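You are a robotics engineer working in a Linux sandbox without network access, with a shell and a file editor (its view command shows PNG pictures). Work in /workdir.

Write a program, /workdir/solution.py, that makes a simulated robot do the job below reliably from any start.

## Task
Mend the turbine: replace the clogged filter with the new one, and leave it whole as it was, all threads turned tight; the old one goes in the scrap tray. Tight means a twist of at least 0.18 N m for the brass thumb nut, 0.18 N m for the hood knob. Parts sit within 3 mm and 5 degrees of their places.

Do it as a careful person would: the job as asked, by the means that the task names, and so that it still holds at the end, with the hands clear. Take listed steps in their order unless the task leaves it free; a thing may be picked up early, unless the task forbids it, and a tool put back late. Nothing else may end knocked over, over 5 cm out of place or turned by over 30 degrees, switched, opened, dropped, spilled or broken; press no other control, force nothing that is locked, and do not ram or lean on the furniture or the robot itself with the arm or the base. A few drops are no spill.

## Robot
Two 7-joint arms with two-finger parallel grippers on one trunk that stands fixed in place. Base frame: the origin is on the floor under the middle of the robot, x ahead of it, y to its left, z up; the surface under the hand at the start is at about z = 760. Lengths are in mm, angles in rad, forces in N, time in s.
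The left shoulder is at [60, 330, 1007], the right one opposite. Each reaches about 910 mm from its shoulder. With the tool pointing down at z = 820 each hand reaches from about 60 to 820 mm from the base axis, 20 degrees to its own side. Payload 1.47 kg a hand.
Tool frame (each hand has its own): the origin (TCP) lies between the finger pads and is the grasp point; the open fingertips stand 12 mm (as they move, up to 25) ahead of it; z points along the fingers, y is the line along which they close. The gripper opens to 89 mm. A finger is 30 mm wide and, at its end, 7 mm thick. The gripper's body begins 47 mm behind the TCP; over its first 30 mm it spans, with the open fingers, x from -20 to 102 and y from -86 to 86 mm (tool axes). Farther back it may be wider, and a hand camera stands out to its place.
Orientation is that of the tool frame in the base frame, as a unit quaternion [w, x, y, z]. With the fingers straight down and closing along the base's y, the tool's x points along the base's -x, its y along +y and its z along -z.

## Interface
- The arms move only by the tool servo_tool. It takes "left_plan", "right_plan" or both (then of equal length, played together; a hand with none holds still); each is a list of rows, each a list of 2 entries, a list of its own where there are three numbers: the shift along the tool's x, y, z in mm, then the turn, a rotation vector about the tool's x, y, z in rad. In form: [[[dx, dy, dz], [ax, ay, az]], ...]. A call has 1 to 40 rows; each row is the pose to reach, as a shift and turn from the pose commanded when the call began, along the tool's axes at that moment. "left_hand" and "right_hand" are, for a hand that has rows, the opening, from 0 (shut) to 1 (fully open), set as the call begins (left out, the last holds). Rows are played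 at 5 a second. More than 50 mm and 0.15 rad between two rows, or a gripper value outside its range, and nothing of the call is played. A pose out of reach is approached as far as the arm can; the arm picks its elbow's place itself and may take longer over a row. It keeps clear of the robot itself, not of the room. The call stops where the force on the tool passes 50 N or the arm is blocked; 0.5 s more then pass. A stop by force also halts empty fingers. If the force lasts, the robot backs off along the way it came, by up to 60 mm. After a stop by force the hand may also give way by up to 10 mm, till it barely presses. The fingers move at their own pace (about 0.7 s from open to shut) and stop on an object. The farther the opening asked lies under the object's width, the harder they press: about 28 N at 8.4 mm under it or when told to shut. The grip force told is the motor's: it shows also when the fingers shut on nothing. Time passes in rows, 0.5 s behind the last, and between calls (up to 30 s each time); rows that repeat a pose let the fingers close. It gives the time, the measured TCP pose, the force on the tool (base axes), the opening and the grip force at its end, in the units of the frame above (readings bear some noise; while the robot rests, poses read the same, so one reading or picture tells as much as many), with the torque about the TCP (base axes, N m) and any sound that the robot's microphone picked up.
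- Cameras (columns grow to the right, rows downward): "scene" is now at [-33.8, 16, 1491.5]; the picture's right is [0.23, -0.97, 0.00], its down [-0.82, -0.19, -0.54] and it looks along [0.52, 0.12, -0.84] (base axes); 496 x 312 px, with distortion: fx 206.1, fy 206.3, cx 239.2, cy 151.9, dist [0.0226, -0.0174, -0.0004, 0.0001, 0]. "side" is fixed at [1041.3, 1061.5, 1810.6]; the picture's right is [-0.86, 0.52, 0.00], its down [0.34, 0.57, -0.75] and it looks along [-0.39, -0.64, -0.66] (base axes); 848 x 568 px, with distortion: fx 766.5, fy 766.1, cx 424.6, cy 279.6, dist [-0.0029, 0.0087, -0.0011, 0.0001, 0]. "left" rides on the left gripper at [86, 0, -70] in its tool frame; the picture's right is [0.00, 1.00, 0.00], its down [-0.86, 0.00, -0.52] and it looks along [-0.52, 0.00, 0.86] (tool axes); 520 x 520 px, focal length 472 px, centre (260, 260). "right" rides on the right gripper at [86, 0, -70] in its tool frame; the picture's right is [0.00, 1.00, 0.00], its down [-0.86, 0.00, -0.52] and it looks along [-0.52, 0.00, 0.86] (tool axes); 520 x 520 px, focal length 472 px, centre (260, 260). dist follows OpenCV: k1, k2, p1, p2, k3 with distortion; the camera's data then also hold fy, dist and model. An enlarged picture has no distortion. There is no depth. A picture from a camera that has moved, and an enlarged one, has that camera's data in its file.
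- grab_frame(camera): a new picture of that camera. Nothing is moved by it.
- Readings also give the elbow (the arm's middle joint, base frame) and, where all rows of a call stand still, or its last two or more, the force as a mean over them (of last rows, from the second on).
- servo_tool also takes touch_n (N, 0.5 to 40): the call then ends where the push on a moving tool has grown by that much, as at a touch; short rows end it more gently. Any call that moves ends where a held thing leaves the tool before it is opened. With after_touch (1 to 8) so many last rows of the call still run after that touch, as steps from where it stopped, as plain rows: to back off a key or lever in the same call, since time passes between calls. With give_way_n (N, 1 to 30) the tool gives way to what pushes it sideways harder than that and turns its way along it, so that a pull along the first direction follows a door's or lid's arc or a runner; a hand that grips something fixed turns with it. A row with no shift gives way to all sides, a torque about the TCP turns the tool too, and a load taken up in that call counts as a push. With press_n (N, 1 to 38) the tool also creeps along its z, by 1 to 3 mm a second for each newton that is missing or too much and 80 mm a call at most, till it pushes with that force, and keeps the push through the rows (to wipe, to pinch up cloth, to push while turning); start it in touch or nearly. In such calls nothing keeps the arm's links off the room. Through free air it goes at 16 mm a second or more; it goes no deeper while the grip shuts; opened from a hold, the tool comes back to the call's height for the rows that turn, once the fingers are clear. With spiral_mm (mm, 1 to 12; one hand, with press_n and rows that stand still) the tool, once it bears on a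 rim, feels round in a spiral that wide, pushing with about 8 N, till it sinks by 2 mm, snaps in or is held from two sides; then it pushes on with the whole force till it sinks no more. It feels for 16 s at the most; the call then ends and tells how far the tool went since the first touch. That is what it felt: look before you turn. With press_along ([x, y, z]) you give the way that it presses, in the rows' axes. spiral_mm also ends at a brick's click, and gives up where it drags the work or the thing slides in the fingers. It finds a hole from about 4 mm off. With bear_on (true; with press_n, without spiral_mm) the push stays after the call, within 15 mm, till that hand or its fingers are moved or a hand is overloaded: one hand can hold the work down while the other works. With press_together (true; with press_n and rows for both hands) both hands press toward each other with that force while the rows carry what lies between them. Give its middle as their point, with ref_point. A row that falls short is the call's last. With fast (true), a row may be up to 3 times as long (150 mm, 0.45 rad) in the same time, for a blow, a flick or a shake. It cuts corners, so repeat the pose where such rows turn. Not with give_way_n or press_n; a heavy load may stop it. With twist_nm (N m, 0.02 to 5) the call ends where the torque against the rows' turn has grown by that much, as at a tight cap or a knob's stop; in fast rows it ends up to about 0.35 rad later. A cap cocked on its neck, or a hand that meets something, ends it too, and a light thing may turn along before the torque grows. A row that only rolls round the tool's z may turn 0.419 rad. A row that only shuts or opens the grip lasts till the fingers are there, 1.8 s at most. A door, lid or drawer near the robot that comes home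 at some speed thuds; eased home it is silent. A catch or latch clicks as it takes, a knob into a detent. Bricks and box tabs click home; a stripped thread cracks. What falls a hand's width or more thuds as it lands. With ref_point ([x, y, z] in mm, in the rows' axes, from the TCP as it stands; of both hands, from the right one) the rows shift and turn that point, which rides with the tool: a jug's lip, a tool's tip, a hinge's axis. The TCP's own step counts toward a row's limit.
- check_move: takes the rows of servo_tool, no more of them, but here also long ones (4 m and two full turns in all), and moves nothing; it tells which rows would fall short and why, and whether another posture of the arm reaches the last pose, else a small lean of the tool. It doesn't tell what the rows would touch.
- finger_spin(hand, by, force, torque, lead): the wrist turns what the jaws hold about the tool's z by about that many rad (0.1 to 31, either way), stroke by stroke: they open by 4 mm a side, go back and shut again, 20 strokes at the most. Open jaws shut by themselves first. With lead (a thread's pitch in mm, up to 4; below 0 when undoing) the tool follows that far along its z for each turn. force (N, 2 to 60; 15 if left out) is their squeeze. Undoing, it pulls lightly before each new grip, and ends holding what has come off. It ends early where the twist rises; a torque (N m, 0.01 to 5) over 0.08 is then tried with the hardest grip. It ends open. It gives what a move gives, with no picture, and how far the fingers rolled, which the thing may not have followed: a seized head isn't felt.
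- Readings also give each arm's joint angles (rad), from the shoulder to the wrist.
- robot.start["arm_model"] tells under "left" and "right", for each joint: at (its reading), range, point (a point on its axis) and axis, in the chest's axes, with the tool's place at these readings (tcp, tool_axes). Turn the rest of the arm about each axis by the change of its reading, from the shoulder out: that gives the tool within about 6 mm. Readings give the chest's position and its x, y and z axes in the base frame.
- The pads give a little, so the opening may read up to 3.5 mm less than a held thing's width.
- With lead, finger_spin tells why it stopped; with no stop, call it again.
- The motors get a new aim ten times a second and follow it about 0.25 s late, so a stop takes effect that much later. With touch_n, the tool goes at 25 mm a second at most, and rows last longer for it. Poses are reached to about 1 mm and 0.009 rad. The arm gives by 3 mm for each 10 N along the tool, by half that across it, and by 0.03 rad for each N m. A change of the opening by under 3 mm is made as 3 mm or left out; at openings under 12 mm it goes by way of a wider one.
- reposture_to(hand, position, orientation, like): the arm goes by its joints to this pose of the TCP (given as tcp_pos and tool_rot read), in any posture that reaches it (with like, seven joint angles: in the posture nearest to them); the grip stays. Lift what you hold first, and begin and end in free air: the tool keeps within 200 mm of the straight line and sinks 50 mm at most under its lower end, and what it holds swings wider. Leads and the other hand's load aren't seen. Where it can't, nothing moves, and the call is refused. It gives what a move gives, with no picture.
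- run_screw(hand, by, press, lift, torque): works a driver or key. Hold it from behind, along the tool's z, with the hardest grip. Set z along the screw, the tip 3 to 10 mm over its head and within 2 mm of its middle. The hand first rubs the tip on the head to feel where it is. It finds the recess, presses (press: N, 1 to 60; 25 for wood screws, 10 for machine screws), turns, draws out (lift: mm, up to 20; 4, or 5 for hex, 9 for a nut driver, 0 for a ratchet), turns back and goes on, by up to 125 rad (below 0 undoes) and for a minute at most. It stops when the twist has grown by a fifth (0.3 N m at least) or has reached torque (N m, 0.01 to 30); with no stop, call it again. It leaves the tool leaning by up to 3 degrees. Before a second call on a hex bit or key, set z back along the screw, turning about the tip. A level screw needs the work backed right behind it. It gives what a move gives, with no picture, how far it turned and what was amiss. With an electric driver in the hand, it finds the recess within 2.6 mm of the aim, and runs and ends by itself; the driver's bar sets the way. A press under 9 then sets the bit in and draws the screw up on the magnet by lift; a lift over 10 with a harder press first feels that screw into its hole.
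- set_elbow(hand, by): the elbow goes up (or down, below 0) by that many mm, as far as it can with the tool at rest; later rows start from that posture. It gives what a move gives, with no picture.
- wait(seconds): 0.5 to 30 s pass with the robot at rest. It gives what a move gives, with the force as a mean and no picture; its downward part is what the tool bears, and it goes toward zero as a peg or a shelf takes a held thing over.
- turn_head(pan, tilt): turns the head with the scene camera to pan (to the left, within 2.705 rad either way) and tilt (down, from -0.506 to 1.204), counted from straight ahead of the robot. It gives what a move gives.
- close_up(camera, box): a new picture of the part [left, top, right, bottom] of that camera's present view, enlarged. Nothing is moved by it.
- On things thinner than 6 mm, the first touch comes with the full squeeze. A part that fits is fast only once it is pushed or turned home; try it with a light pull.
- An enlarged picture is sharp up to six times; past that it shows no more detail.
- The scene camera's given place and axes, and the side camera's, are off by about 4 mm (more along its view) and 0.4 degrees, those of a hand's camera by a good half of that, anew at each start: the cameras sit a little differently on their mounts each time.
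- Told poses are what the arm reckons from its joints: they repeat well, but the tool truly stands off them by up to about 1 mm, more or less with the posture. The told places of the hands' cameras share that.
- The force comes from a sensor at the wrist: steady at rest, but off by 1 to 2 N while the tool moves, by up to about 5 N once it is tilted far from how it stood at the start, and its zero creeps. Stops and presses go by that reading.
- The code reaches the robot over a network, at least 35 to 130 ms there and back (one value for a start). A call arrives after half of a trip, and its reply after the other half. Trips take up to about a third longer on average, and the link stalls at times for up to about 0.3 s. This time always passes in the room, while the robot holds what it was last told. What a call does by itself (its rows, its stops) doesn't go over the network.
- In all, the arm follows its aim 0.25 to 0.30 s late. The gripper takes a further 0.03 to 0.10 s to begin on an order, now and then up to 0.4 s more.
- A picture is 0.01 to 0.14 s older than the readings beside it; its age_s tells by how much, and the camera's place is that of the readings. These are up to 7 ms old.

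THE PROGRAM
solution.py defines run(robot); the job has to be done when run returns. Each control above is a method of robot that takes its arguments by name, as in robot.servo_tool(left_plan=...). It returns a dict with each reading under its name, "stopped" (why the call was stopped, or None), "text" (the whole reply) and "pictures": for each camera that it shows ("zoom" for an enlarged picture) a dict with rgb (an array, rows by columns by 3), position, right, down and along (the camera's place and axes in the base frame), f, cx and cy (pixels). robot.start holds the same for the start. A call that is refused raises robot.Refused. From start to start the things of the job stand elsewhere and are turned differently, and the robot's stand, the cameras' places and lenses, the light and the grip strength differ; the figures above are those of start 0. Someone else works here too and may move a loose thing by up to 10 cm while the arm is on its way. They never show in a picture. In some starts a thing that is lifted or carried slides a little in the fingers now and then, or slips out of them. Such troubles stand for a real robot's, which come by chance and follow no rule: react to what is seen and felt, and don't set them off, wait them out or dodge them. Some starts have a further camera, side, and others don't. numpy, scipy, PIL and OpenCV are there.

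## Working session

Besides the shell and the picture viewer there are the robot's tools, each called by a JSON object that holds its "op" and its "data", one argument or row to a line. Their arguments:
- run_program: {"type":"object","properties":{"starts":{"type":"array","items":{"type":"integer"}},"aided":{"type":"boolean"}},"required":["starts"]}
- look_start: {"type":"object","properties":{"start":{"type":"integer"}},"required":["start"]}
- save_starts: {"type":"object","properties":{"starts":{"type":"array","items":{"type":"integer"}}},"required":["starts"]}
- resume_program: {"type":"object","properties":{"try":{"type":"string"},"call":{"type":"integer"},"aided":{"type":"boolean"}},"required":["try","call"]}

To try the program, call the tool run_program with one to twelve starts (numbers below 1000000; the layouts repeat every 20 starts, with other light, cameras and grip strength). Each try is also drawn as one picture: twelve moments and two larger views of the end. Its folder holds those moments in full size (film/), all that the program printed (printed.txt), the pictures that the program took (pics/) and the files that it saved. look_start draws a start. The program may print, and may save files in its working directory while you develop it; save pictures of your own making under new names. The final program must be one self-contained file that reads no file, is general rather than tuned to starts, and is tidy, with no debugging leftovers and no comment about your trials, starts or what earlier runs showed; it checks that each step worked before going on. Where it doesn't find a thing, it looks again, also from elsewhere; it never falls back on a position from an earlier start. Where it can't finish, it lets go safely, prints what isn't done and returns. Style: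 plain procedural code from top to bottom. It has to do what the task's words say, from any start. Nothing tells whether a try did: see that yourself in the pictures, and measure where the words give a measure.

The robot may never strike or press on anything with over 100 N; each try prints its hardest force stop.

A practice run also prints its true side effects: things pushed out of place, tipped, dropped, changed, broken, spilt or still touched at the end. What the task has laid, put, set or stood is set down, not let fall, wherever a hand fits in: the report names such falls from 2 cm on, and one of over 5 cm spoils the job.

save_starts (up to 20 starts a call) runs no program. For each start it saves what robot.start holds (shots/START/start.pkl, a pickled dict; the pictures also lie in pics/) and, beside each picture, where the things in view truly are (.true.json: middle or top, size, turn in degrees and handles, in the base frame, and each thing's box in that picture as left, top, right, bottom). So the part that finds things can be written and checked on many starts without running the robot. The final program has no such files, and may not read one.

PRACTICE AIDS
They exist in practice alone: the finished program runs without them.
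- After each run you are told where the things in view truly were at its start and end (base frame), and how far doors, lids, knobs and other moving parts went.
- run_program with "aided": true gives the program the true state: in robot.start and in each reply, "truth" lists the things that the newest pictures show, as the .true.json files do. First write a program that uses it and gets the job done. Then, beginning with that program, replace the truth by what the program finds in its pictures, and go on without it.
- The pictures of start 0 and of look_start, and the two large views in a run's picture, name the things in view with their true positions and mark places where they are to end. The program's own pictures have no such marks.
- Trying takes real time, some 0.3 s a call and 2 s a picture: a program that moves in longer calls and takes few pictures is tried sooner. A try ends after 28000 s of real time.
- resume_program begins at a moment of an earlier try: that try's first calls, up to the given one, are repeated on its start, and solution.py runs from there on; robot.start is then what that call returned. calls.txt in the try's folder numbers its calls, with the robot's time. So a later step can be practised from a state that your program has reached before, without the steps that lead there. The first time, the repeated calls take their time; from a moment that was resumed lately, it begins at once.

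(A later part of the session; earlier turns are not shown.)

```bash
cd /workdir && cat src/a_head* src/b_see*
```

```text
"""Mend the spray turbine: swap its clogged filter for the new one.

One hand takes the stack apart (knob, hood, nut, plate, filter), parks the parts on bare table, stands the old
filter in the scrap tray and builds the stack up again on the new filter. Things are found by fitting their
outlines to the edges in a picture. A part that slips or is moved is looked for, stood up and taken again.
Lengths are in mm, angles in rad, places in the base frame.
"""
from itertools import product

import cv2
import numpy as np
from scipy.ndimage import distance_transform_edt, label
from scipy.optimize import least_squares
from scipy.sparse import csr_matrix
from scipy.sparse.csgraph import dijkstra
from scipy.spatial import cKDTree
from scipy.spatial.transform import Rotation

UP = np.array([0.0, 0.0, 1.0])
TABLE, TRAY_FLOOR, DECK, STUD_TIP, RACK_TOP = 760.0, 764.0, 835.0, 942.0, 970.0
SHOULDERS = {'left': np.array([60.0, 330.0]), 'right': np.array([60.0, -330.0])}
CAMERA = np.array([86.0, 0.0, -70.0])  # this and the next two in the tool's axes
FINGERTIPS = np.array([(-15, 0, 25), (15, 0, 25)])
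BODY = np.array([(-20, 0, -28), (-36, 0, -47), (-53, 0, -75), (103, 0, -47)])  # corners that come lowest in a lean
PADS = 19.0  # how far ahead of the TCP a part is gripped
FULL_OPENING = 89.0
HOVER = 18.0  # how high a part is carried over the table
LEANS = (-1.35, 0.75)  # how far the tool may lean, camera up and camera down
EASY_REACH = 690.0  # how far from its shoulder a hand works upright over the table
PLAIN_POSTURE = [0.0, -0.2, 0.0, 1.7, 0.0, 1.6, 0.0]  # joint angles with the elbow up and the wrist untwisted
TWIST = 0.3  # N m, well over the 0.18 that counts as tight

# Turned shapes as corners (radius, level), from the underside round the outside to the top.
FILTER = [(16, 0), (27.55, 0), (27.85, 1.2), (27.85, 41.6), (27.85, 44.3), (27.55, 45), (16.4, 45), (16, 43.2)]
PLATE = [(4.5, 0), (27.75, 0), (27.75, 3), (11.9, 3), (11.9, 12.5), (11.4, 14), (4.5, 14)]
NUT = [(5.28, 0), (13.6, 0), (13.6, 12.8), (5.28, 12.8)]
HOOD = [(4.3, 80.5), (34.8, 80.5), (35.8, 0), (37.5, 0), (37.05, 84.15), (19.8, 84.15), (19.8, 96.65), (18.95, 99),
        (3.62, 99)]
KNOB = [(3.6, 0), (14.6, 0), (14.45, 13.9), (10.95, 17), (0, 17)]
STUD_END = [(0, -8), (3, -8), (3, -1), (2, 0), (0, 0)]
HOOD_AND_KNOB = HOOD[:-1] + [(radius, level + 99) for radius, level in KNOB[1:]]

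# seat: level of the foot when fitted; waist: how high over its foot it is gripped, and its width there;
# tilts: the ways it can come to rest; even: it looks the same either way up; thread: the length of its thread.
STANDING, LYING, PROPPED, INVERTED = 0.0, np.pi / 2, 2.47, np.pi
PARTS = {
    'old filter': dict(shape=FILTER, seat=839.0, waist=(39.5, 55.7), tilts=(STANDING, LYING), even=True),
    'new filter': dict(shape=FILTER, seat=839.0, waist=(39.5, 55.7), tilts=(STANDING, LYING), even=True, colour='grey'),
    'plate': dict(shape=PLATE, seat=884.0, waist=(10.0, 23.4), tilts=(STANDING, INVERTED), colour='grey'),
    'nut': dict(shape=NUT, seat=898.0, waist=(7.5, 27.5), tilts=(STANDING, LYING), even=True, colour='brass',
                pitch=1.25, thread=9.0),
    'hood': dict(shape=HOOD, seat=835.0, waist=(91.0, 39.6), tilts=(STANDING, LYING, INVERTED, PROPPED), colour='grey'),
    'knob': dict(shape=KNOB, seat=934.0, waist=(8.0, 29.3), tilts=(STANDING, LYING, INVERTED), colour='red',
                 pitch=1.0, thread=6.0),
}

# Straight edges of the other things, about their own middles.
CASE_EDGES = [(-59, -79, 834), (59, -79, 834), (59, 79, 834), (-59, 79, 834), (-59, -79, 834)]
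TRAY_EDGES = [(-54, -49, 785), (54, -49, 785), (54, 49, 785), (-54, 49, 785), (-54, -49, 785)]
LEAFLET_EDGES = [(96, -210, 761), (-96, -210, 761), (52, -210, 1025), (52, 210, 1025), (-96, 210, 761),
                 (-96, -210, 761)]

S = {}  # what is known of the arm and of the bench


class Setback(Exception):
    """A step did not work as it should."""
#DEV-BEGIN
import pickle, time, copy, sys
INJECT = 0; DEV = {}
LOG = open('log.txt', 'w'); REC = []; SNAP = {}
np.set_printoptions(suppress=True, precision=2, linewidth=250)
TRUE = {'old filter': 'clogged filter', 'new filter': 'new filter', 'plate': 'filter plate', 'nut': 'brass thumb nut', 'hood': 'filter hood', 'knob': 'hood knob', 'case': 'spray turbine'}
def note(*a):
    print('#%d %.0fs' % (S.get('calls', 0), S['reading']['clock']), *[round(float(x), 2) if isinstance(x, (float, np.floating)) else x for x in a], file=LOG, flush=True)
def truth(name):
    for t in S.get('truth', []):
        if t['name'] == TRUE.get(name) and 'centre' in t:
            return 'TRUE %s tilt %s z %s' % (t['centre'], t['tilt'], t['foot_top_z'])
    return ''
def record(tag, name, pic, result, support, **more):
    REC.append(dict(call=pic['call'], tag=tag, name=name, result=np.array(result), support=support, pose=measured(), mount=S['mount'] * (S['hand'] == S['worker']), truth=S.get('truth'), stud=np.array(S.get('stud', 0)), head=pic.get('head'), **more))
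    pickle.dump(REC, open('records.pkl', 'wb'))
    note(tag, name, 'pic', pic['call'], np.array(result), 'support', support, truth(name))
def dump():
    pickle.dump((SNAP, S.get('map')), open('snap.pkl', 'wb'))
class Spy:
    def __init__(self, robot): self.robot, self.start, self.Refused = robot, robot.start, robot.Refused
    def __getattr__(self, name):
        def call(**kw):
            SNAP[S.get('calls', 0)] = copy.deepcopy({k: v for k, v in S.items() if k not in ('robot', 'reading', 'map', 'head view', 'truth')})
            if INJECT and 'rng' not in DEV:
                DEV['rng'] = np.random.default_rng(int(self.start['pictures']['scene']['rgb'].sum()))
                DEV['steps'] = set(DEV['rng'].choice(np.arange(1, 11), INJECT, replace=False).tolist())
            if INJECT and name == 'servo_tool' and S['held'] and S.get('step') in DEV['steps'] and len(kw) == 1 and len(kw[S['hand'] + '_plan']) > 7 and sys._getframe(2).f_code.co_name == 'follow':
                DEV['steps'].discard(S['step']); key = S['hand'] + '_plan'; plan = kw[key]; k = int(DEV['rng'].integers(0, len(plan) - 2))
                self.robot.servo_tool(**{key: plan[:k + 1]})
                back = Rotation.from_rotvec(plan[k][1]).inv()
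                rest = [[back.apply(np.subtract(p[0], plan[k][0]) * 0.5).tolist(), [0, 0, 0]] for p in plan[k + 1:k + 3]]
                self.robot.servo_tool(**{key: rest, S['hand'] + '_hand': min((S['width'] + 12) / 89, 1.0)})
                r = dict(self.robot.servo_tool(**{key: [[[0, 0, 0], [0, 0, 0]]]}), stopped='the thing left the tool'); S['calls'] += 3
                note('INJECTED', S['held'], 'row', k, 'of', len(plan), r[S['hand'] + '_tcp_pos'])
                return r
            r = getattr(self.robot, name)(**kw); S['calls'] = S.get('calls', 0) + 1
            if r.get('pictures'):
                S['truth'] = r.get('truth', [])
                for p in r['pictures'].values(): p['call'] = S['calls']
            if name in ('servo_tool', 'finger_spin', 'wait') and 'hand' in S:
                h = S['hand']
                extra = {k: v for k, v in r.items() if not k.startswith(('left', 'right', 'chest', 'head', 'text', 'pictures', 'truth', 'clock', 'stopped', 'arm_model'))}
                print('   #%d %.0fs' % (S['calls'], r['clock']), name[:5], {k: v for k, v in kw.items() if not k.endswith(('plan', 'hand'))} or '', r[h + '_tcp_pos'], 'j', ' '.join('%.1f' % a for a in r[h + '_joint angles']), 'F', r[h + '_ft_force'], 'Tz', r[h + '_wrist_torque'][2], 'w', r[h + '_width'], (r['stopped'] or '')[:120], extra or '', file=LOG, flush=True)
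            return r
        return call
#DEV-END


# ---------------------------------------------------------------- shapes
# The place of a part is (x, y, z of its middle, tilt of its axis, bearing toward which its top is tilted).

def radius_of(shape):
    return max(radius for radius, _ in shape)


def height_of(shape):
    return max(level for _, level in shape)


def size_of(shape):
    """How far a shape extends from its middle."""
    return np.hypot(radius_of(shape), height_of(shape) / 2)


def girth_of(shape):
    """The level and the width of a shape's widest stretch."""
    levels = [level for radius, level in shape if radius > radius_of(shape) - 0.6]
    return (min(levels) + max(levels)) / 2, 2 * radius_of(shape)


def rise_of(shape, tilt):
    """How high the middle of a tilted shape is over its lowest point."""
    middle = height_of(shape) / 2
    return np.max([radius * abs(np.sin(tilt)) + (middle - level) * np.cos(tilt) for radius, level in shape], 0)


def axis_of(place):
    tilt, bearing = place[..., 3], place[..., 4]
    return np.stack([np.sin(tilt) * np.cos(bearing), np.sin(tilt) * np.sin(bearing), np.cos(tilt)], -1)


def standing(shape, foot):
    return np.r_[foot + height_of(shape) / 2 * UP, STANDING, 0.0]


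def around(xy, radius, *levels):
    """Points on level circles."""
    angles = np.arange(12) * np.pi / 6
    return np.array([[xy[0] + radius * np.cos(a), xy[1] + radius * np.sin(a), z] for a in angles for z in levels])


def shell(shape, place):
    """Points on the rims of a turned shape."""
    rims = np.vstack([around((0, 0), radius, level) for radius, level in shape])
    return place[:3] + Rotation.from_euler('yz', place[3:]).apply(rims - height_of(shape) / 2 * UP)


def grid(centre, span, step):
    axes = [c + s * np.arange(-np.ceil(w / s), np.ceil(w / s) + 1) for c, w, s in np.broadcast(centre, span, step)]
    return np.stack(np.meshgrid(*axes, indexing='ij'), -1).reshape(-1, len(axes))


def turned_outline(shape, feet, axes, eye, count=36):
    """Rims and flanks of a turned shape at many places: points, tangents, and which of them the eye sees."""
    corners = np.array(shape, float)
    bore = max(corners[0, 0], corners[-1, 0])
    sides = np.roll(corners, -1, 0) - corners
    axes = np.broadcast_to(axes, feet.shape)
    high = ((eye - feet) * axes).sum(1, keepdims=True)
    toward = eye - feet - high * axes
    far = np.linalg.norm(toward, axis=1, keepdims=True) + 1e-6
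    curves = []
    for (radius, level), after, before in zip(corners, sides, np.roll(sides, 1, 0)):
        angle = (np.arange(count) + 0.5) * 2 * np.pi / count
        faces = [side[1] * (far * np.cos(angle) - radius) > side[0] * (high - level) for side in (after, before)]
        if radius <= bore:
            seen = faces[0 if level == corners[0, 1] else 1] & (radius > 0)
        elif before[0] * after[1] > before[1] * after[0]:
            seen = faces[0] | faces[1]
        else:
            seen = faces[0] & faces[1]
        curves.append(np.broadcast_arrays(angle, radius, level, seen, False))
        if abs(after[0]) < 0.5 and after[1] > 5:
            dots = count // 4 if abs(axes[:, 2]).min() > 0.85 else int(count * after[1] / height_of(shape))
            angle = np.arccos(np.minimum(radius / far, 1)) * np.repeat([-1, 1], dots)
            along = np.tile(np.arange(dots) + 0.5, 2) / dots
            curves.append(np.broadcast_arrays(angle, radius + after[0] * along, level + after[1] * along,
                                              far > radius, True))
    columns = [np.hstack(column) for column in zip(*curves)]
    angle, radius, level, seen, flank = (column[:, columns[3].any(0)] for column in columns)
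    x, y = radius * np.cos(angle), radius * np.sin(angle)
    mouth = corners[:, 1].argmin()  # the corners up to this one lie in a hollow
    hollow = np.isin(radius, corners[:mouth + 1, 0]) & (mouth > 0)
    seen &= ~hollow | (high < 0)
    for disc_radius, disc_level in corners[corners[:, 0] > bore]:
        share = (disc_level - level) / (high - level + 1e-9)
        beside = np.hypot(x + share * (far - x), y - share * y) > disc_radius - 0.1
        seen &= np.where(hollow, ~beside, beside | (radius == bore)) | (share <= 0) | (share > 1)
    basis = np.stack([toward / far, np.cross(axes, toward / far), axes], 1)
    tangents = np.stack([-y / radius * ~flank, x / radius * ~flank, flank], -1)
    return feet[:, None] + np.stack([x, y, level], -1) @ basis, tangents @ basis, seen


def straight_outline(edges, places, count=24):
    """The same for a chain of straight edges at many places (x, y, turn)."""
    corners = np.array(edges, float)
    ways = np.diff(corners, axis=0)
    points = (corners[:-1, None] + ways[:, None] * ((np.arange(count) + 0.5) / count)[:, None]).reshape(-1, 3)
    tangents = np.repeat(ways / np.linalg.norm(ways, axis=1, keepdims=True), count, 0)
    turns = Rotation.from_rotvec(-places[:, 2:] * UP).as_matrix()
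    return points @ turns + (places * [1, 1, 0])[:, None], tangents @ turns, np.ones((len(places), len(points)), bool)


# ---------------------------------------------------------------- fitting outlines to pictures

def project(pic, points):
    offset = np.asarray(points, float) - pic['position']
    scale = pic['f'] / np.maximum(offset @ pic['along'], 1.0)
    return np.stack([pic['cx'] - 0.5 + scale * (offset @ pic['right']),
                     pic['cy'] - 0.5 + scale * (offset @ pic['down'])], -1)


def sample(image, pixels):
    pixels = pixels.astype(np.float32)
    return cv2.remap(image, pixels[..., 0], pixels[..., 1], cv2.INTER_LINEAR)


def log_colour(pic):
    return np.log(cv2.GaussianBlur(pic['rgb'].astype(np.float32), (0, 0), 1.3) + 12)


def colour_mask(pic, colour):
    red, green, blue = np.moveaxis(log_colour(pic), -1, 0)
    masks = {'blue': blue - red > 0.18, 'red': (red - green > 0.2) & (red + blue - 2 * green > 0.15),
             'brass': np.minimum(red, green) - blue > 0.3}
    masks['grey'] = ~(masks['red'] | masks['blue'] | masks['brass'])
    return masks[colour].astype(np.float32)


def coloured_patch(pic, colour, level, size, near, span):
    """The middle of the fullest square of this colour at this level, and how full it is."""
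    cells = grid([*near[:2], level], (span, span, 0), 5.0)
    side = round(len(cells) ** 0.5)
    plan = sample(colour_mask(pic, colour), project(pic, cells.reshape(side, side, 3)))
    share = cv2.blur(plan, (size // 5, size // 5), borderType=cv2.BORDER_CONSTANT)
    return cells[share.argmax(), :2], share.max()


def edge_field(pic, blur):
    """For each pixel the doubled direction of its edge, as a vector whose length tells how clear the edge is."""
    key = ('edges', round(2 * np.log2(max(blur, 1.0))))
    if key not in pic:
        blur = 2 ** (key[1] / 2)
        smooth = cv2.GaussianBlur(16 * np.sqrt(pic['rgb'].astype(np.float32) + 4), (0, 0), blur)
        du, dv = (cv2.Sobel(smooth, -1, *order) * blur / 8 for order in ((1, 0), (0, 1)))
        uu, vv, uv = (du * du).mean(2), (dv * dv).mean(2), (du * dv).mean(2)
        strength = np.sqrt(uu + vv)
        gain = (0.6 + 0.4 * strength / (strength + 12)) / (uu + vv + 1)
        pic[key] = np.dstack([(uu - vv) * gain, 2 * uv * gain]).astype(np.float32)
    return pic[key]


def edge_support(pic, outline, blur):
    """For each outline, about the share of it that lies along edges of the picture."""
    points, tangents, seen = outline
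    pixels = project(pic, points)
    du, dv = np.moveaxis(project(pic, points + 0.2 * tangents) - pixels, -1, 0)
    shown = seen & (pixels > 1).all(-1) & (pixels < np.subtract(pic['rgb'].shape[1::-1], 2)).all(-1)
    field = sample(edge_field(pic, blur), pixels)
    length = np.hypot(du, dv) + 1e-6
    match = (field[..., 0] * (dv * dv - du * du) - field[..., 1] * 2 * du * dv) / length
    return (match * shown).sum(1) / np.maximum((length * shown).sum(1), 0.7 * (length * seen).sum(1) + 1e-6)


def fit(pic, model, centre, span, step, weight=None):
    """Search the model's parameters from coarse to fine; return the best ones and their support.

    The weight, if given, tells beforehand how plausible each guess is."""
    step = np.broadcast_to(step, len(centre)).astype(float)
    depth = np.linalg.norm(model(np.array([centre], float))[0][0].mean(0) - pic['position'])
    guesses = grid(centre, span, step)
    while True:
        support = weight(guesses) if weight else np.ones(len(guesses))
        pixels = step[0] * pic['f'] / depth
        plausible = np.flatnonzero(support)
        for first in range(0, len(plausible), 1500):
            batch = plausible[first:first + 1500]
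            support[batch] *= edge_support(pic, model(guesses[batch]), pixels / 2)
        best = guesses[np.argsort(-support)[:60]]
        if pixels < 0.5:
            return best[0], support.max()
        step = step / 2
        neighbours = best[:, None] + grid(0, step * (np.asarray(span) > 0), step)
        guesses = np.unique(neighbours.reshape(-1, len(step)).round(6), axis=0)


def fit_upright(pic, shape, near, span, rise=0.0):
    """The foot of an upright turned shape, up to span beside near and up to rise over or under it."""
    step = min(span / 4, radius_of(shape) / 7)
    return fit(pic, lambda feet: turned_outline(shape, feet, UP, pic['position']), near, (span, span, rise), step)


def fit_floating(pic, shape, near, span):
    """The foot of an upright turned shape whose distance is told by its size."""
    middle = near + height_of(shape) / 2 * UP - pic['position']
    ray = middle / np.linalg.norm(middle)
    basis = np.array([pic['right'], np.cross(ray, pic['right']), ray])
    step = radius_of(shape) / 20
    best, support = fit(pic, lambda shifts: turned_outline(shape, near + shifts @ basis, UP, pic['position']),
                        np.zeros(3), (span, span, 8), (step, step, 4))
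    return near + best @ basis, support


def fit_straight(pic, edges, near, span, turn_span):
    """Place and turn of a thing with straight edges."""
    step = min(span / 4, 6.0)
    size = np.abs(np.array(edges)[:, :2]).max()
    return fit(pic, lambda places: straight_outline(edges, places), near, (span, span, turn_span),
               (step, step, step / size))


def likely_pixels(pic, name, near):
    """For each pixel, how well the middle of this part could lie there: its colour fits and no leaflet is before it."""
    part = PARTS[name]
    likely = np.ones(pic['rgb'].shape[:2], np.float32)
    if 'colour' in part:
        size = radius_of(part['shape']) * pic['f'] / np.linalg.norm(np.r_[near[:2], TABLE] - pic['position'])
        glare = pic['rgb'][..., 1] > 248
        share = cv2.GaussianBlur(np.maximum(colour_mask(pic, part['colour']), glare), (0, 0), size / 2)
        likely = np.clip(5 * share - (2.5 if part['colour'] == 'grey' else 0.5), 0, 1)
    return cv2.fillConvexPoly(likely, cv2.convexHull(project(pic, leaflet_stand()).astype(np.int32)), 0)


def fit_resting(pic, name, near, span):
    """The place of a part that rests on the bench, freely or leaning on something, up to span from near."""
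    part, shape = PARTS[name], PARTS[name]['shape']
    taken = [(place[:2], radius_of(PARTS[other]['shape'])) for other, place in S['loose'].items() if other != name]
    likely, props = likely_pixels(pic, name, near), cKDTree(obstacles(skip=name)[:, :2])

    def places(guesses):
        tilts = tilt + guesses[:, 2]
        return np.c_[guesses[:, :2], surface(guesses[:, :2]) + rise_of(shape, tilts), tilts, guesses[:, 3]]

    def model(guesses):
        middles = places(guesses)
        axes = axis_of(middles)
        return turned_outline(shape, middles[:, :3] - height_of(shape) / 2 * axes, axes, pic['position'])

    def weight(guesses):
        spots = guesses[:, :2]
        free = [np.linalg.norm(spots - xy, axis=1) > r + 4 for xy, r in taken + [(S['stud'], radius_of(shape))]]
        free += [spots[:, 0] > S['edge'] - 15, spots[:, 0] < S['racks']]
        if play:
            free += [props.query(spots)[0] < size_of(shape), abs(guesses[:, 2]) < play + 0.1]
        column, row = np.round(project(pic, places(guesses)[:, :3])).astype(int).T
        shown = (column >= 0) & (column < likely.shape[1]) & (row >= 0) & (row < likely.shape[0])
        nearness = 1 - 0.0015 * np.linalg.norm(spots - near[:2], axis=1)
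        return np.all(free + [shown], 0) * likely[row * shown, column * shown] * nearness

    best, best_support = None, -1.0
    for tilt, play in [(tilt, 0.0) for tilt in part['tilts']] + [(0.8, 0.5) if part.get('even') else (LYING, 1.25)]:
        aslant = STANDING < tilt < INVERTED
        step = min(span / 5, radius_of(shape) / (4 if play else 5 if aslant else 7))
        guess, support = fit(pic, model, (*near[:2], 0, 0), (span, span, play, np.pi * aslant),
                             (step, step, 0.25, 0.3 if play else 0.2), weight)
        note('      tilt', tilt, guess, support) #DEV
        if support > 1.15 * best_support:
            best, best_support = places(guess[None])[0], support
        if best_support > (0.5 if tilt == part['tilts'][-1] else 0.6 if tilt == STANDING else 1.0):
            break
    if part.get('even') and axis_of(best) @ axis_of(S['loose'][name]) < -0.1:
        best[3:] = np.pi - best[3], best[4] + np.pi
    return best, best_support


def fit_held(pic, pose, name):
    """The middle of an upright part between the fingers, in the tool's axes, and its pitch toward the camera."""
    shape, axes = PARTS[name]['shape'], attitude(pose)
    height = height_of(shape)
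    top = np.array([S['grip'][0][0], 0, S['grip'][0][2] - height / 2])
    ray = (top - CAMERA) / np.linalg.norm(top - CAMERA)
    basis = np.array([[ray[2], 0, -ray[0]], [0, 1, 0], ray])

    def in_tool(guesses):
        pitch = guesses[:, 3]
        axis = np.stack([np.sin(pitch), 0 * pitch, -np.cos(pitch)], -1)
        return top + guesses[:, :3] @ basis - height * axis, axis

    def model(guesses):
        feet, part_axes = in_tool(guesses)
        return turned_outline(shape, pose[:3] + feet @ axes.T, part_axes @ axes.T, pic['position'])

    pitch = np.clip(S['grip'][1], -0.3, 0.3)
    best, support = fit(pic, model, (0, 0, 0, pitch), (10, 0.8, 12, 0.36), (0.8, 0.8, 3.0, 0.06))
    foot, axis = in_tool(best[None])
    record('held', name, pic, np.r_[best[:3] @ basis, best[3]], support, foot=pose[:3] + axes @ foot[0], axis=axes @ axis[0]) #DEV
    return (foot[0] + height / 2 * axis[0], best[3]), support
```

```bash
cd /workdir && cat src/c_arm* src/d_find*
```

```text
# ---------------------------------------------------------------- the arm
# A pose is (x, y, z, bearing, lean about x, lean about y) of a tool that points down; the bearing is the
# direction in which its camera stands out.

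def leaning(position, bearing, lean=0.0):
    return np.r_[position, bearing, -lean * np.sin(bearing), lean * np.cos(bearing)]


def raised(pose, by):
    return pose + [0, 0, by, 0, 0, 0]


def turned(pose, by):
    return pose + [0, 0, 0, by, 0, 0]


def attitude(pose):
    turn = Rotation.from_rotvec([pose[4], pose[5], 0]) * Rotation.from_rotvec(pose[3] * UP)
    return turn.as_matrix() * [1, -1, -1]


def along(bearing):
    return np.array([np.cos(bearing), np.sin(bearing), 0.0])


def heading(place):
    """The bearing at which the wrist is in the middle of its travel."""
    x, y = place[:2] - SHOULDERS[S['hand']]
    return np.arctan2(y, x)


def stretch(xy, hand=None):
    return np.linalg.norm(xy - SHOULDERS[hand or S['hand']], axis=-1)


def stud_pose(z, turn=0.0):
    return leaning([*S['stud'], z], heading(S['stud']) + turn)


def spare_reach(pose):
    """How much farther the arm could stretch or fold at this pose."""
    wrist = pose[:3] - 247 * attitude(pose)[:, 2]
    out = stretch(wrist[:2])
    return min(649 - np.hypot(out - 76, wrist[2] - 1007), out - 180)


def facing(spot, bearing, distance):
    """A pose that points at the spot from this far off: from straight above, or aslant if the arm is too short."""
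    poses = [np.r_[spot, bearing, leaning(spot, heading(spot), -lean)[4:]] for lean in np.linspace(0, 0.8, 17)]
    for pose in poses:
        pose[:3] -= distance * attitude(pose)[:, 2]
    return max(poses, key=lambda pose: min(spare_reach(pose), 12))


def lowest(pose, corners):
    return pose[2] + (corners @ attitude(pose)[2]).min()


def reading(name):
    return S['reading'][S['hand'] + '_' + name]


def measured():
    position = np.array(reading('tcp_pos'), float)
    turn = Rotation.from_quat(np.roll(reading('tool_rot'), -1)).as_matrix() * [1, -1, -1]
    lean = np.cross(UP, turn[:, 2]) / np.sinc(np.arccos(min(turn[2, 2], 1.0)) / np.pi)
    bearing = (Rotation.from_rotvec(-lean) * Rotation.from_matrix(turn)).as_rotvec()[2]
    rough = heading(position) + reading('joint angles')[6] * (1 if S['hand'] == 'left' else -1)
    return np.r_[position, bearing + 2 * np.pi * round((rough - bearing) / (2 * np.pi)), lean[:2]]


def use_hand(hand):
    S['hand'] = hand
    S['pose'] = measured()


def move(*goals, step=40.0, settle=0, **options):
    """Go through the goals on straight lines. False if a touch, a twist or the arm's length ended the move early."""
    path = [S['pose']]
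    for goal in goals:
        way = goal - path[-1]
        rows = int(max(np.linalg.norm(way[:3]) / step, np.linalg.norm(way[3:]) / 0.14)) + 1
        path += list(np.linspace(path[-1], goal, rows + 1)[1:])
    path += path[-1:] * settle
    for first in range(1, len(path), 40):
        start, poses = S['pose'], path[first:first + 40]
        back = attitude(start).T
        plan = [[(back @ (pose - start)[:3]).tolist(), Rotation.from_matrix(back @ attitude(pose)).as_rotvec().tolist()]
                for pose in poses]
        S['reading'] = S['robot'].servo_tool(**{S['hand'] + '_plan': plan}, **options)
        stop, reached = S['reading']['stopped'], measured()
        S['pose'] = poses[-1].copy()
        short = np.linalg.norm((reached - S['pose'])[:3]) > 6
        if stop and "row's line" in stop and np.allclose(np.delete(start, 2), np.delete(poses[-1], 2), atol=0.01):
            S['pose'][2] = reached[2]
        elif stop or short or 'spiral_mm' in options:
            S['pose'] = reached
        elif 'press_n' in options:
            S['pose'][2] = reached[2]
        elif not options:
            S['pose'] += (reached - S['pose']) * [0.5, 0.5, 0.5, 0.3, 0.3, 0.3]
        check_hold()
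        if stop and not {'touch_n', 'twist_nm', 'spiral_mm'} & set(options):
            raise Setback('the arm was stopped: ' + stop)
        if stop or short:
            return False
    return True


def held_place(pose):
    middle, pitch = S['grip']
    x, y, z = attitude(pose) @ [np.sin(pitch), 0, -np.cos(pitch)]
    return np.r_[pose[:3] + attitude(pose) @ middle, np.arctan2(np.hypot(x, y), z), np.arctan2(y, x)]


def held_foot(pose):
    """The level of the held part's lowest point."""
    place = held_place(pose)
    return place[2] - rise_of(PARTS[S['held']]['shape'], place[3])


def check_hold():
    name = S['held']
    if name and (reading('width') < S['width'] - 6 or 'left the tool' in (S['reading']['stopped'] or '')):
        S['held'] = None
        if name not in S['stack']:
            below = held_place(S['pose'])[:2]
            S['loose'][name] = standing(PARTS[name]['shape'], np.r_[below, surface(below)])
        raise Setback('the %s slipped from the fingers' % name)


def set_fingers(opening):
    move(S['pose'], **{S['hand'] + '_hand': min(opening / FULL_OPENING, 1.0)})


def feel_to(z, force=3.0, step=2.0):
    """Go straight up or down to z; True if the tool met something on the way."""
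    return not move(raised(S['pose'], z - S['pose'][2]), step=step, touch_n=force)


def spin(by, pitch, torque):
    """Turn a threaded part stroke by stroke (clockwise if by is positive); return why that ended, if it did."""
    lead = pitch if by > 0 else -pitch
    S['reading'] = S['robot'].finger_spin(hand=S['hand'], by=by, force=15, torque=torque, lead=lead)
    S['pose'] = measured()
    return S['reading']['stopped'] or ''


# ---------------------------------------------------------------- the cameras

def camera_axes(pic):
    return np.c_[pic['right'], pic['down'], pic['along']]


def with_mount(pic, mount):
    """The picture with its camera shifted and turned by the mount's error, given in the camera's axes."""
    axes = camera_axes(pic)
    right, down, along = (axes @ Rotation.from_rotvec(mount[3:]).as_matrix()).T
    return dict(pic, position=pic['position'] + axes @ mount[:3], right=right, down=down, along=along)


def enlarge(camera, view, size, points):
    pixels = project(view, points)
    low = np.clip(pixels.min(0), 0, np.subtract(size, 40))
    high = np.clip(pixels.max(0), low + 40, size)
    return S['robot'].close_up(camera=camera, box=np.r_[low, high].round().astype(int).tolist())['pictures']['zoom']


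def hand_picture(points=None):
    """A picture of the hand camera, enlarged to these points if any are given."""
    if points is None:
        pic = S['robot'].grab_frame(camera=S['hand'])['pictures'][S['hand']]
    else:
        pose = measured()
        axes = attitude(pose)
        view = dict(position=pose[:3] + axes @ CAMERA, right=axes[:, 1], down=axes @ [-0.857, 0, -0.515],
                    along=axes @ [-0.515, 0, 0.857], f=472, cx=260, cy=260)
        pic = enlarge(S['hand'], view, (520, 520), points)
    return with_mount(pic, S['mount']) if S['hand'] == S['worker'] else pic


def head_picture(points):
    """A picture of the head camera, enlarged to these points."""
    view = S['head view']
    pic = enlarge('scene', view, view['rgb'].shape[1::-1], points)
    pic['head'] = np.array(S['head shift']) #DEV
    return dict(pic, position=pic['position'] + np.r_[S['head shift'], 0])


def turn_head(pan, tilt):
    S['reading'] = S['robot'].turn_head(pan=float(pan), tilt=tilt)
    S['head view'] = S['robot'].grab_frame(camera='scene')['pictures']['scene']


# ---------------------------------------------------------------- keeping clear of things

def placed(points, place):
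    return Rotation.from_rotvec(place[2] * UP).apply(points) + [place[0], place[1], 0]


def within(xy, place, half_sides):
    cos, sin = np.cos(place[2]), np.sin(place[2])
    return (abs((xy - place[:2]) @ [[cos, -sin], [sin, cos]]) < half_sides).all(-1)


def surface(xy):
    """The level of the table, the tray or the turbine at these places."""
    level = np.where(within(xy, S['tray'], (54, 49)), TRAY_FLOOR, TABLE)
    level = np.where(within(xy, np.r_[S['stud'], S['case turn']], (60, 80)), DECK, level)
    distance = np.linalg.norm(xy - S['stud'], axis=-1)
    for name in S['stack']:
        for radius, height in PARTS[name]['shape']:
            level = np.maximum(level, (distance < radius) * (PARTS[name]['seat'] + height))
    return level


def leaflet_stand():
    points = grid([-3.5, 0, 0], (100, 210, 0), (9.25, 15, 1))
    points[:, 2] = np.interp(points[:, 0], [-96, 52, 98], [TABLE, 1025, TABLE])
    return placed(points, S['leaflet'])


def obstacles(skip=None):
    """Points on the upper sides of all that stands on the bench."""
    case = np.r_[grid([0, 0, DECK], (60, 80, 0), 10), grid([0, 88, 812], (12, 6, 0), 6)]
    clouds = [leaflet_stand(), placed(case, [*S['stud'], S['case turn']]),
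              straight_outline(TRAY_EDGES, S['tray'][None], 12)[0][0],
              grid([S['racks'], 0, RACK_TOP], (0, 900, 0), 15), around(S['stud'], 4, 900, STUD_TIP)]
    places = {name: standing(PARTS[name]['shape'], np.r_[S['stud'], PARTS[name]['seat']]) for name in S['stack']}
    clouds += [shell(PARTS[name]['shape'], place) for name, place in {**places, **S['loose']}.items() if name != skip]
    return np.vstack(clouds)


def clearance(pose, points, opening, held=None):
    """The least distance from the points to the gripper and its load, taken as boxes that reach far up."""
    half = opening / 2
    boxes = [(-15, 15, half + 8, 25), (-15, 15, half + 15, 11), (-17, 17, half + 26, -5), (-20, 20, half + 41, -28),
             (-36, 36, 47, -47), (0, 103, 16, -47), (-53, 0, 13, -75), (-48, 48, 48, -130)]
    if held:
        shape, (middle, pitch) = PARTS[held]['shape'], S['grip']
        boxes.append((middle[0] - rise_of(shape, pitch + LYING), middle[0] + rise_of(shape, pitch - LYING),
                      radius_of(shape), middle[2] + rise_of(shape, pitch)))
    x, y, z = ((points - pose[:3]) @ attitude(pose)).T
    back, front, side, depth = np.array(boxes, float).T[..., None]
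    gaps = np.maximum([np.maximum(back - x, x - front), abs(y) - side, z - depth], 0)
    return np.linalg.norm(gaps, axis=0).min()


def cleared(pose, points):
    """The pose, raised over the points that are in its way and drawn in to within reach."""
    pose = pose.copy()
    while True:
        if clearance(pose, points, reading('width'), S['held']) < 12 or lowest(pose, BODY) < TABLE + 12:
            pose[2] += 4
        elif spare_reach(pose) < 2 and stretch(pose[:2]) > 500:
            pose[:2] -= 4 * along(heading(pose))[:2]
        else:
            return pose


def unwind():
    """Lift the hand, and bring the arm back to its plain posture."""
    high = np.r_[SHOULDERS[S['hand']] + 380 * along(heading(S['pose']))[:2], 1180.0]
    move(raised(S['pose'], 1060.0 - S['pose'][2]))
    move(np.r_[high, S['pose'][3:]])
    orientation = np.roll(Rotation.from_matrix(attitude(leaning(high, heading(high)))).as_quat(), 1)
    S['reading'] = S['robot'].reposture_to(hand=S['hand'], position=high.tolist(), orientation=orientation.tolist(),
                                           like=PLAIN_POSTURE)
    S['pose'] = measured()
    check_hold()


def follow(path):
    """Go along the path, higher where something stands in its way."""
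    points = obstacles()
    path = np.array([cleared(pose, points) for pose in path])
    levels, end = np.pad(path[:, 2], 1, mode='edge'), path[-1].copy()
    path[:, 2] = np.max([levels[:-2], levels[1:-1], levels[2:]], 0)
    move(*[cleared(pose, points) for pose in path], end, step=30.0 if S['held'] else 45.0, settle=1)
    if abs(reading('joint angles')[4]) > 2.2 and np.linalg.norm(S['pose'][4:]) < 0.5:
        unwind()
        raise Setback('the arm had wound itself up')


def travel(goal):
    way = goal - S['pose']
    follow(np.linspace(S['pose'], goal, int(max(np.linalg.norm(way[:2]) / 25, np.linalg.norm(way[3:]) / 0.13)) + 2))


def route(start, goal):
    """A short way across the bench that keeps to bare table, away from its edges and from other things."""
    spots, room = S['map'][:, :2], S['map'][:, 2]
    for name, place in S['loose'].items():
        room = np.minimum(room, np.linalg.norm(spots - place[:2], axis=1) - radius_of(PARTS[name]['shape']))
    risk = 1 + np.clip(radius_of(PARTS[S['held']]['shape']) + 45 - room, 0, 60) / 15
    risk += 10 * (within(spots, S['tray'], (70, 65)) | (spots[:, 0] < S['edge'] + 30) | (stretch(spots) > EASY_REACH))
    tree = cKDTree(spots)
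    here, there = tree.query_pairs(28, output_type='ndarray').T
    costs = np.linalg.norm(spots[here] - spots[there], axis=1) * (risk[here] + risk[there])
    first, last = tree.query([start, goal])[1]
    onward = dijkstra(csr_matrix((costs, (here, there)), [len(spots)] * 2), False, last, True)[1]
    cells = [first]
    while cells[-1] != last:
        cells.append(onward[cells[-1]])
    return np.vstack([start, spots[cells[1:-1]], goal])


def carry(goal):
    """Take the held part to the goal close over bare table, where it would come to no harm if it fell."""
    spots = route(held_place(S['pose'])[:2], held_place(goal)[:2])
    path = np.linspace(S['pose'], goal, max(len(spots), int(np.linalg.norm((goal - S['pose'])[3:]) / 0.13) + 2))
    for pose, share in zip(path[1:-1], np.linspace(0, len(spots) - 1, len(path))[1:]):
        pose[:2] += [np.interp(share, range(len(spots)), column) for column in spots.T] - held_place(pose)[:2]
        pose[2] += TABLE + HOVER - held_foot(pose)
    follow(path)


def roomiest(name, poses, costs):
    """Which of these poses leaves most room to open the fingers round the part, less its cost; and that room."""
    points = obstacles(skip=name)
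    distances = np.linalg.norm(points[:, :2] - poses[0][:2], axis=1)
    points = points[distances <= max(330, distances.min())]
    rooms = [min(clearance(pose, points, S['width'] + 14), spare_reach(raised(pose, 60))) for pose in poses]
    turns = [abs(pose[3] - heading(pose)) for pose in poses]
    best = np.argmax(np.minimum(rooms, 25) + 8 * np.minimum(rooms, 5) - 1.5 * np.array(turns) - costs)
    return best, rooms[best]


def plan_grip(name, place, endwise=False):
    """Choose the grip for a resting part; return its pose and the room round the gripper.

    A lying part that is hemmed in is taken endwise, by its faces, so that it can be laid somewhere else."""
    shape, axis, upright = PARTS[name]['shape'], axis_of(place), place[3] == STANDING
    height, bottom = height_of(shape), place[2] - rise_of(shape, place[3])
    level, S['width'] = (height / 2, height) if endwise else PARTS[name]['waist'] if upright else girth_of(shape)
    turns = np.linspace(-2.6, 2.6, 27)
    if STANDING < place[3] < INVERTED:
        turns = (place[4] - heading(place) + np.array([0, np.pi]) + endwise * np.pi / 2) % (2 * np.pi) - np.pi
    poses, grips, costs = [], [], []
    for turn, lean, shift in product(turns[abs(turns) < 2.7], np.arange(-7, 6) * 0.15, (0, -7, 7)):
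        pose = leaning(place[:3] + (level - height / 2) * axis, heading(place) + turn, lean)
        axes = attitude(pose)
        pose[:3] += axes @ [shift, 0, -PADS]
        pose[2] += max(bottom + (level - 6 if upright else 1.5) - lowest(pose, FINGERTIPS), 0)
        if lowest(pose, BODY) > bottom + 4 and (abs(lean) < 0.5 or not upright and (lean > -0.8 or abs(turn) < 0.7)):
            pitch = -0.55 if endwise else np.arctan2(axis @ axes[:, 0], -axis @ axes[:, 2])
            askew = abs(lean) if upright or endwise else abs(pitch + np.clip(-pitch, -1.2, 0.6))
            poses.append(pose)
            grips.append(((place[:3] - pose[:3]) @ axes, pitch))
            costs.append(2 * abs(shift) + 50 * askew)
    best, room = roomiest(name, poses, costs)
    if room < 1.5 and place[3] == LYING and height < 70 and not endwise:
        return plan_grip(name, place, endwise=True)
    S['grip'] = grips[best]
    return poses[best], room


def pose_for(spot, bearing):
    """The pose that stands the held part on this spot, as nearly upright as the tool can lean there."""
    middle, pitch = S['grip']
    for lean in np.linspace(np.clip(-pitch, *LEANS), 0, 28):
        pose = leaning(spot + rise_of(PARTS[S['held']]['shape'], pitch + lean) * UP, bearing, lean)
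        pose[:3] -= attitude(pose) @ middle
        if lowest(pose, BODY) > spot[2] - 4:
            break
    return raised(pose, max(spot[2] + 4 - lowest(pose, BODY), 0))


def plan_release(spot):
    """The pose for standing the held part on this spot, and the room round the gripper."""
    widest = 0.3 if S['grip'][1] > 0.5 else 2.6  # a steep lean has to stay in the arm's own plane
    poses = [pose_for(spot, heading(spot) + turn) for turn in np.linspace(-widest, widest, 27)]
    best, room = roomiest(S['held'], poses, 0.0)
    return poses[best], room


# ---------------------------------------------------------------- finding things

def park(hand):
    """Take the hand up and aside, out of the head camera's view."""
    use_hand(hand)
    aside = np.array([270.0, 520.0 if hand == 'left' else -520.0, 1200.0])
    up = raised(S['pose'], max(1060.0 - S['pose'][2], 0.0))
    while spare_reach(up) < 10 and up[2] > S['pose'][2]:
        up[2] -= 5
    move(up, leaning(aside, heading(aside)))


def change_hand(hand):
    if hand != S['hand']:
        park(S['hand'])
        use_hand(hand)


def map_bare_table():
    """Map the even surface round the tray and on to the leaflet: for each cell, how far it extends all round."""
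    cells = grid([S['tray'][0], S['tray'][1] - 50, TABLE], (260, 520, 0), 4.0).reshape(131, -1, 3)
    pic = head_picture(cells.reshape(-1, 3))
    colour = sample(log_colour(pic), project(pic, cells))
    near_tray = abs(np.linalg.norm(cells[..., :2] - S['tray'][:2], axis=2) - 95) < 10
    colour -= np.median(colour[near_tray], 0)
    brightness = colour.mean(2)
    slope = cv2.morphologyEx(brightness, cv2.MORPH_GRADIENT, np.ones((3, 3)))
    even = (np.linalg.norm(colour - brightness[..., None], axis=2) < 0.07) & (abs(brightness) < 0.35) & (slope < 0.12)
    regions = label(cv2.morphologyEx(cv2.medianBlur(even.astype(np.uint8), 3), cv2.MORPH_OPEN, np.ones((3, 3))))[0]
    table = regions == np.bincount(regions[near_tray & (regions > 0)], minlength=2)[1:].argmax() + 1
    x, y = cells[..., 0], cells[..., 1]
    S['edge'] = x[distance_transform_edt(table) > 3].min() - 12
    table |= (regions > 0) & (x >= S['edge']) & (x < S['stud'][0]) & (y > S['tray'][1]) & (y < S['leaflet'][1] - 210)
    extent = 4 * distance_transform_edt(np.pad(table[1:-1, 1:-1], 1))
    S['map'] = np.dstack([x, y, extent])[::3, ::3].reshape(-1, 3)


def survey():
    """Find the turbine, the tray, the leaflet stand and the new filter with the head camera."""
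    for pan, tilt in ((0.1, 0.9), (-0.3, 0.8), (0.5, 0.8), (0.1, 0.6), (0.1, 1.1)):
        turn_head(pan, tilt)
        pic = head_picture(around((500, 0), 600, TABLE))
        case, blue = coloured_patch(pic, 'blue', 820, 150, (500, 0), 400)
        tray, red = coloured_patch(pic, 'red', 772, 100, (500, 0), 500)
        if blue < 0.35 or red < 0.7:
            continue
        pic = head_picture(around(case, 130, TABLE, 950))
        stack, stack_support = fit_upright(pic, HOOD_AND_KNOB, np.r_[case, DECK], 50)
        S['stud'] = stack[:2]
        S['case turn'] = fit_straight(pic, CASE_EDGES, [*S['stud'], 0], 5, 1.6)[0][2]
        S['racks'] = S['stud'][0] + 145
        pic = head_picture(around(tray, 110, TABLE))
        S['tray'], tray_support = fit_straight(pic, TRAY_EDGES, [*tray, 0], 8, 0.8)
        beside = S['stud'] + [0, 390]
        pic = head_picture(around(beside, 300, TABLE, 1030))
        S['leaflet'], leaflet_support = fit_straight(pic, LEAFLET_EDGES, [*beside, 0], 150, 0.4)
        pic = head_picture(around(S['stud'], 270, TABLE, 800))
        spare, filter_support = fit_upright(pic, FILTER, np.r_[S['stud'], TABLE], 300)
        S['loose']['new filter'] = standing(FILTER, spare)
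        note('survey', S['stud'], stack_support, S['case turn'], 'tray', S['tray'], tray_support, 'leaflet', S['leaflet'], leaflet_support, 'filter', spare, filter_support) #DEV
        if min(stack_support, tray_support, leaflet_support, filter_support) > 0.35:
            return map_bare_table()
    raise Setback('the turbine, the tray, the leaflet and the new filter were not all seen')


def calibrate():
    """Work out how the hand camera truly sits from views of the knob; False if too few of them showed it."""
    seen_by_head = S['stud']
    sight_stud()
    seat, sights = PARTS['knob']['seat'], []
    for aside, ahead, z, turn in ((0, 0, 1045, -2.1), (0, 0, 990, -2.1), (0, 0, 990, 0), (45, 0, 1020, 0),
                                  (-45, 0, 1020, 0), (0, -40, 1000, 0), (0, 0, 1045, 0), (0, 0, 1045, 2.1),
                                  (0, 0, 990, 2.1)):
        pose = stud_pose(z, turn)
        pose[:3] += attitude(pose) @ [ahead, aside, 0]
        if spare_reach(pose) < 5:
            continue
        travel(pose)
        pic = hand_picture(around(S['stud'], 27, seat - 2, seat + 19))
        foot, support = fit_floating(pic, KNOB, np.r_[S['stud'], seat], 10)
        record('calib', 'knob', pic, foot, support) #DEV
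        if support > 0.4:
            sights.append((pic, (foot + 14 * UP - pic['position']) @ camera_axes(pic)))
    if len(sights) < 5:
        return False

    def misses(guess):
        errors = []
        for pic, seen in sights:
            view = with_mount(pic, guess[:6])
            due = ([*guess[6:], seat + 14] - view['position']) @ camera_axes(view)
            errors += [*(due[:2] - seen[:2] * due[2] / seen[2]) / 0.15, (due[2] - seen[2]) / (0.004 * seen[2])]
        return np.r_[errors, guess[:3] / 3, guess[3:6] / 0.005]

    result = least_squares(misses, np.r_[np.zeros(6), S['stud']], loss='soft_l1', x_scale='jac')
    S['mount'], S['stud'] = result.x[:6], result.x[6:]
    note('mount', S['mount'][:3], S['mount'][3:] * 1000, 'stud', S['stud'], 'res', result.fun[:-6]) #DEV
    shift = S['stud'] - seen_by_head
    if np.linalg.norm(shift) < 25:
        S['head shift'] = shift
        for place in (S['tray'], S['leaflet'], S['map'], S['loose']['new filter']):
            place[..., :2] += shift
    return True


def sight_stud():
    """Renew the turbine's place by its case, then by the stud's tip or the knob on it; True if that was seen."""
    set_fingers(FULL_OPENING)
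    for turn in (0.0, -1.2, 1.2, 0.0):
        travel(stud_pose(1045.0, turn))
        pic = hand_picture()
        case, support = fit_straight(pic, CASE_EDGES, [*S['stud'], S['case turn']], 120, 0.7)
        record('case', 'case', pic, case, support) #DEV
        if support < 0.3:
            continue
        moved = np.linalg.norm(case[:2] - S['stud'])
        S['stud'], S['case turn'] = case[:2], case[2]
        if moved > 25:
            continue
        travel(stud_pose(995.0, turn))
        pic = hand_picture(around(case, 24, 925, 958))
        if 'knob' in S['stack']:
            place, support = fit_floating(pic, KNOB, np.r_[S['stud'], PARTS['knob']['seat'] + 2], 10)
        else:
            place, support = fit_upright(pic, STUD_END, np.r_[S['stud'], STUD_TIP], 4)
        record('tip', 'knob' if 'knob' in S['stack'] else 'tip', pic, place, support) #DEV
        if support > 0.35:
            S['stud'] = place[:2]
            return True
    return False


def sight_on_stud(name):
    """The foot of a part that is on the stud, at whatever height; None if it is not there."""
    shape, seat = PARTS[name]['shape'], PARTS[name]['seat']
    play = max(shape[-1][0] - 4, 1.5)
    rise = min((STUD_TIP - seat) / 2, 12.0 if radius_of(shape) > 20 else 24.0)
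    for turn in (0.0, 1.2, -1.2):
        travel(stud_pose(995.0, turn))
        pic = hand_picture(around(S['stud'], radius_of(shape) + play + 4, seat, seat + 2 * rise + height_of(shape)))
        foot, support = fit_upright(pic, shape, np.r_[S['stud'], seat + rise], max(play, 2.0), rise + 3)
        record('top', name, pic, foot, support) #DEV
        if support > 0.36:
            return foot
    return None


def viewpoints(name, spot, distance, beyond=0.0):
    """Poses all round that point at the spot, or this far beyond it; those with the freest view come first."""
    spot = np.r_[spot[:2], surface(spot[:2])]
    points, rays = obstacles(), obstacles(skip=name) - spot
    rays /= np.linalg.norm(rays, axis=1, keepdims=True) + 1e-6
    views = []
    for turn in (0.0, 1.2, -1.2, 2.4, -2.4):
        bearing = heading(spot) + turn
        wanted = facing(spot + beyond * along(bearing), bearing, distance)
        pose = cleared(wanted, points)
        sight = pose[:3] + attitude(pose) @ CAMERA - spot
        free_angle = np.arccos(min((rays @ sight).max() / np.linalg.norm(sight), 1.0))
        views.append((100 * min(free_angle, 0.4) - 0.1 * np.linalg.norm(pose - wanted) - 2 * abs(turn), pose))
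    return [pose for _, pose in sorted(views, key=lambda view: -view[0])]


def look_down(name, spot, view):
    """Look for the part round this spot with the hand camera, in the part of its picture beyond the fingers."""
    set_fingers(FULL_OPENING)
    travel(viewpoints(name, spot, 240, 55)[view])
    pic = hand_picture()
    place, support = fit_resting(dict(pic, rgb=pic['rgb'][:370]), name, spot, 135)
    record('far', name, pic, place, support, near=spot) #DEV
    return place, support


def scan_bench(name, spots):
    """The places along the bench where the head camera best sees the part."""
    park(S['hand'])
    sightings = []
    for spot in spots:
        pic = head_picture(around(spot, 190, TABLE, TABLE + 100))
        sightings.append(fit_resting(pic, name, spot, 150))
        record('scan', name, pic, *sightings[-1]) #DEV
    return [place for place, support in sorted(sightings, key=lambda sighting: -sighting[1])[:2] if support > 0.2]


def hover_over(name, place):
    """Look closely at a place, from other sides too if the part seems half hidden; True if the part is there."""
    size = size_of(PARTS[name]['shape'])
    for view in range(4):
        S['loose'][name] = place
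        travel(viewpoints(name, place, 2 * size + 35)[view])
        pic = hand_picture(around(place, size + 10, surface(place[:2]), place[2] + size / 2))
        place, support = fit_resting(pic, name, place, 14)
        record('near', name, pic, place, support) #DEV
        if support > 0.43 and np.linalg.norm((place - S['loose'][name])[:3]) < 8:
            S['loose'][name] = place
            return True
        if support < 0.27:
            break
    return False


def search(name):
    """Look for a loose part, first round its last known place, then along the bench; True once it is found."""
    last = S['loose'][name]
    bench = [S['stud'] + [-10, aside] for aside in (0, -240, 240, -480, -720)]
    for stage in ('near', 'scan', 'sweep'):
        if stage == 'near':
            looks = [(last, view) for view in (0, 1, 2, 3, 4)]
        else:
            looks = product(scan_bench(name, bench) if stage == 'scan' else bench, (0, 2))
        for spot, view in looks:
            if stretch(spot[:2]) < EASY_REACH + 150:
                place, support = look_down(name, spot, view)
                if support > (0.3 if stage == 'sweep' else 0.18) and hover_over(name, place):
                    return True
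                S['loose'][name] = last
    return False


def gauge_held():
    """See how the held part sits in the fingers; False if it is not nearly upright in them."""
    name, pose = S['held'], measured()
    if abs(S['grip'][1]) > 0.5:
        return False
    shape = PARTS[name]['shape']
    x, y, z = held_place(pose)[:3]
    pic = hand_picture(around((x, y), radius_of(shape) + 8, z - height_of(shape) / 2 - 6, z + height_of(shape) / 2 + 3))
    grip, support = fit_held(pic, pose, name)
    if support > 0.3:
        S['grip'] = grip
    return support > 0.3 and abs(grip[1]) < 0.2
```

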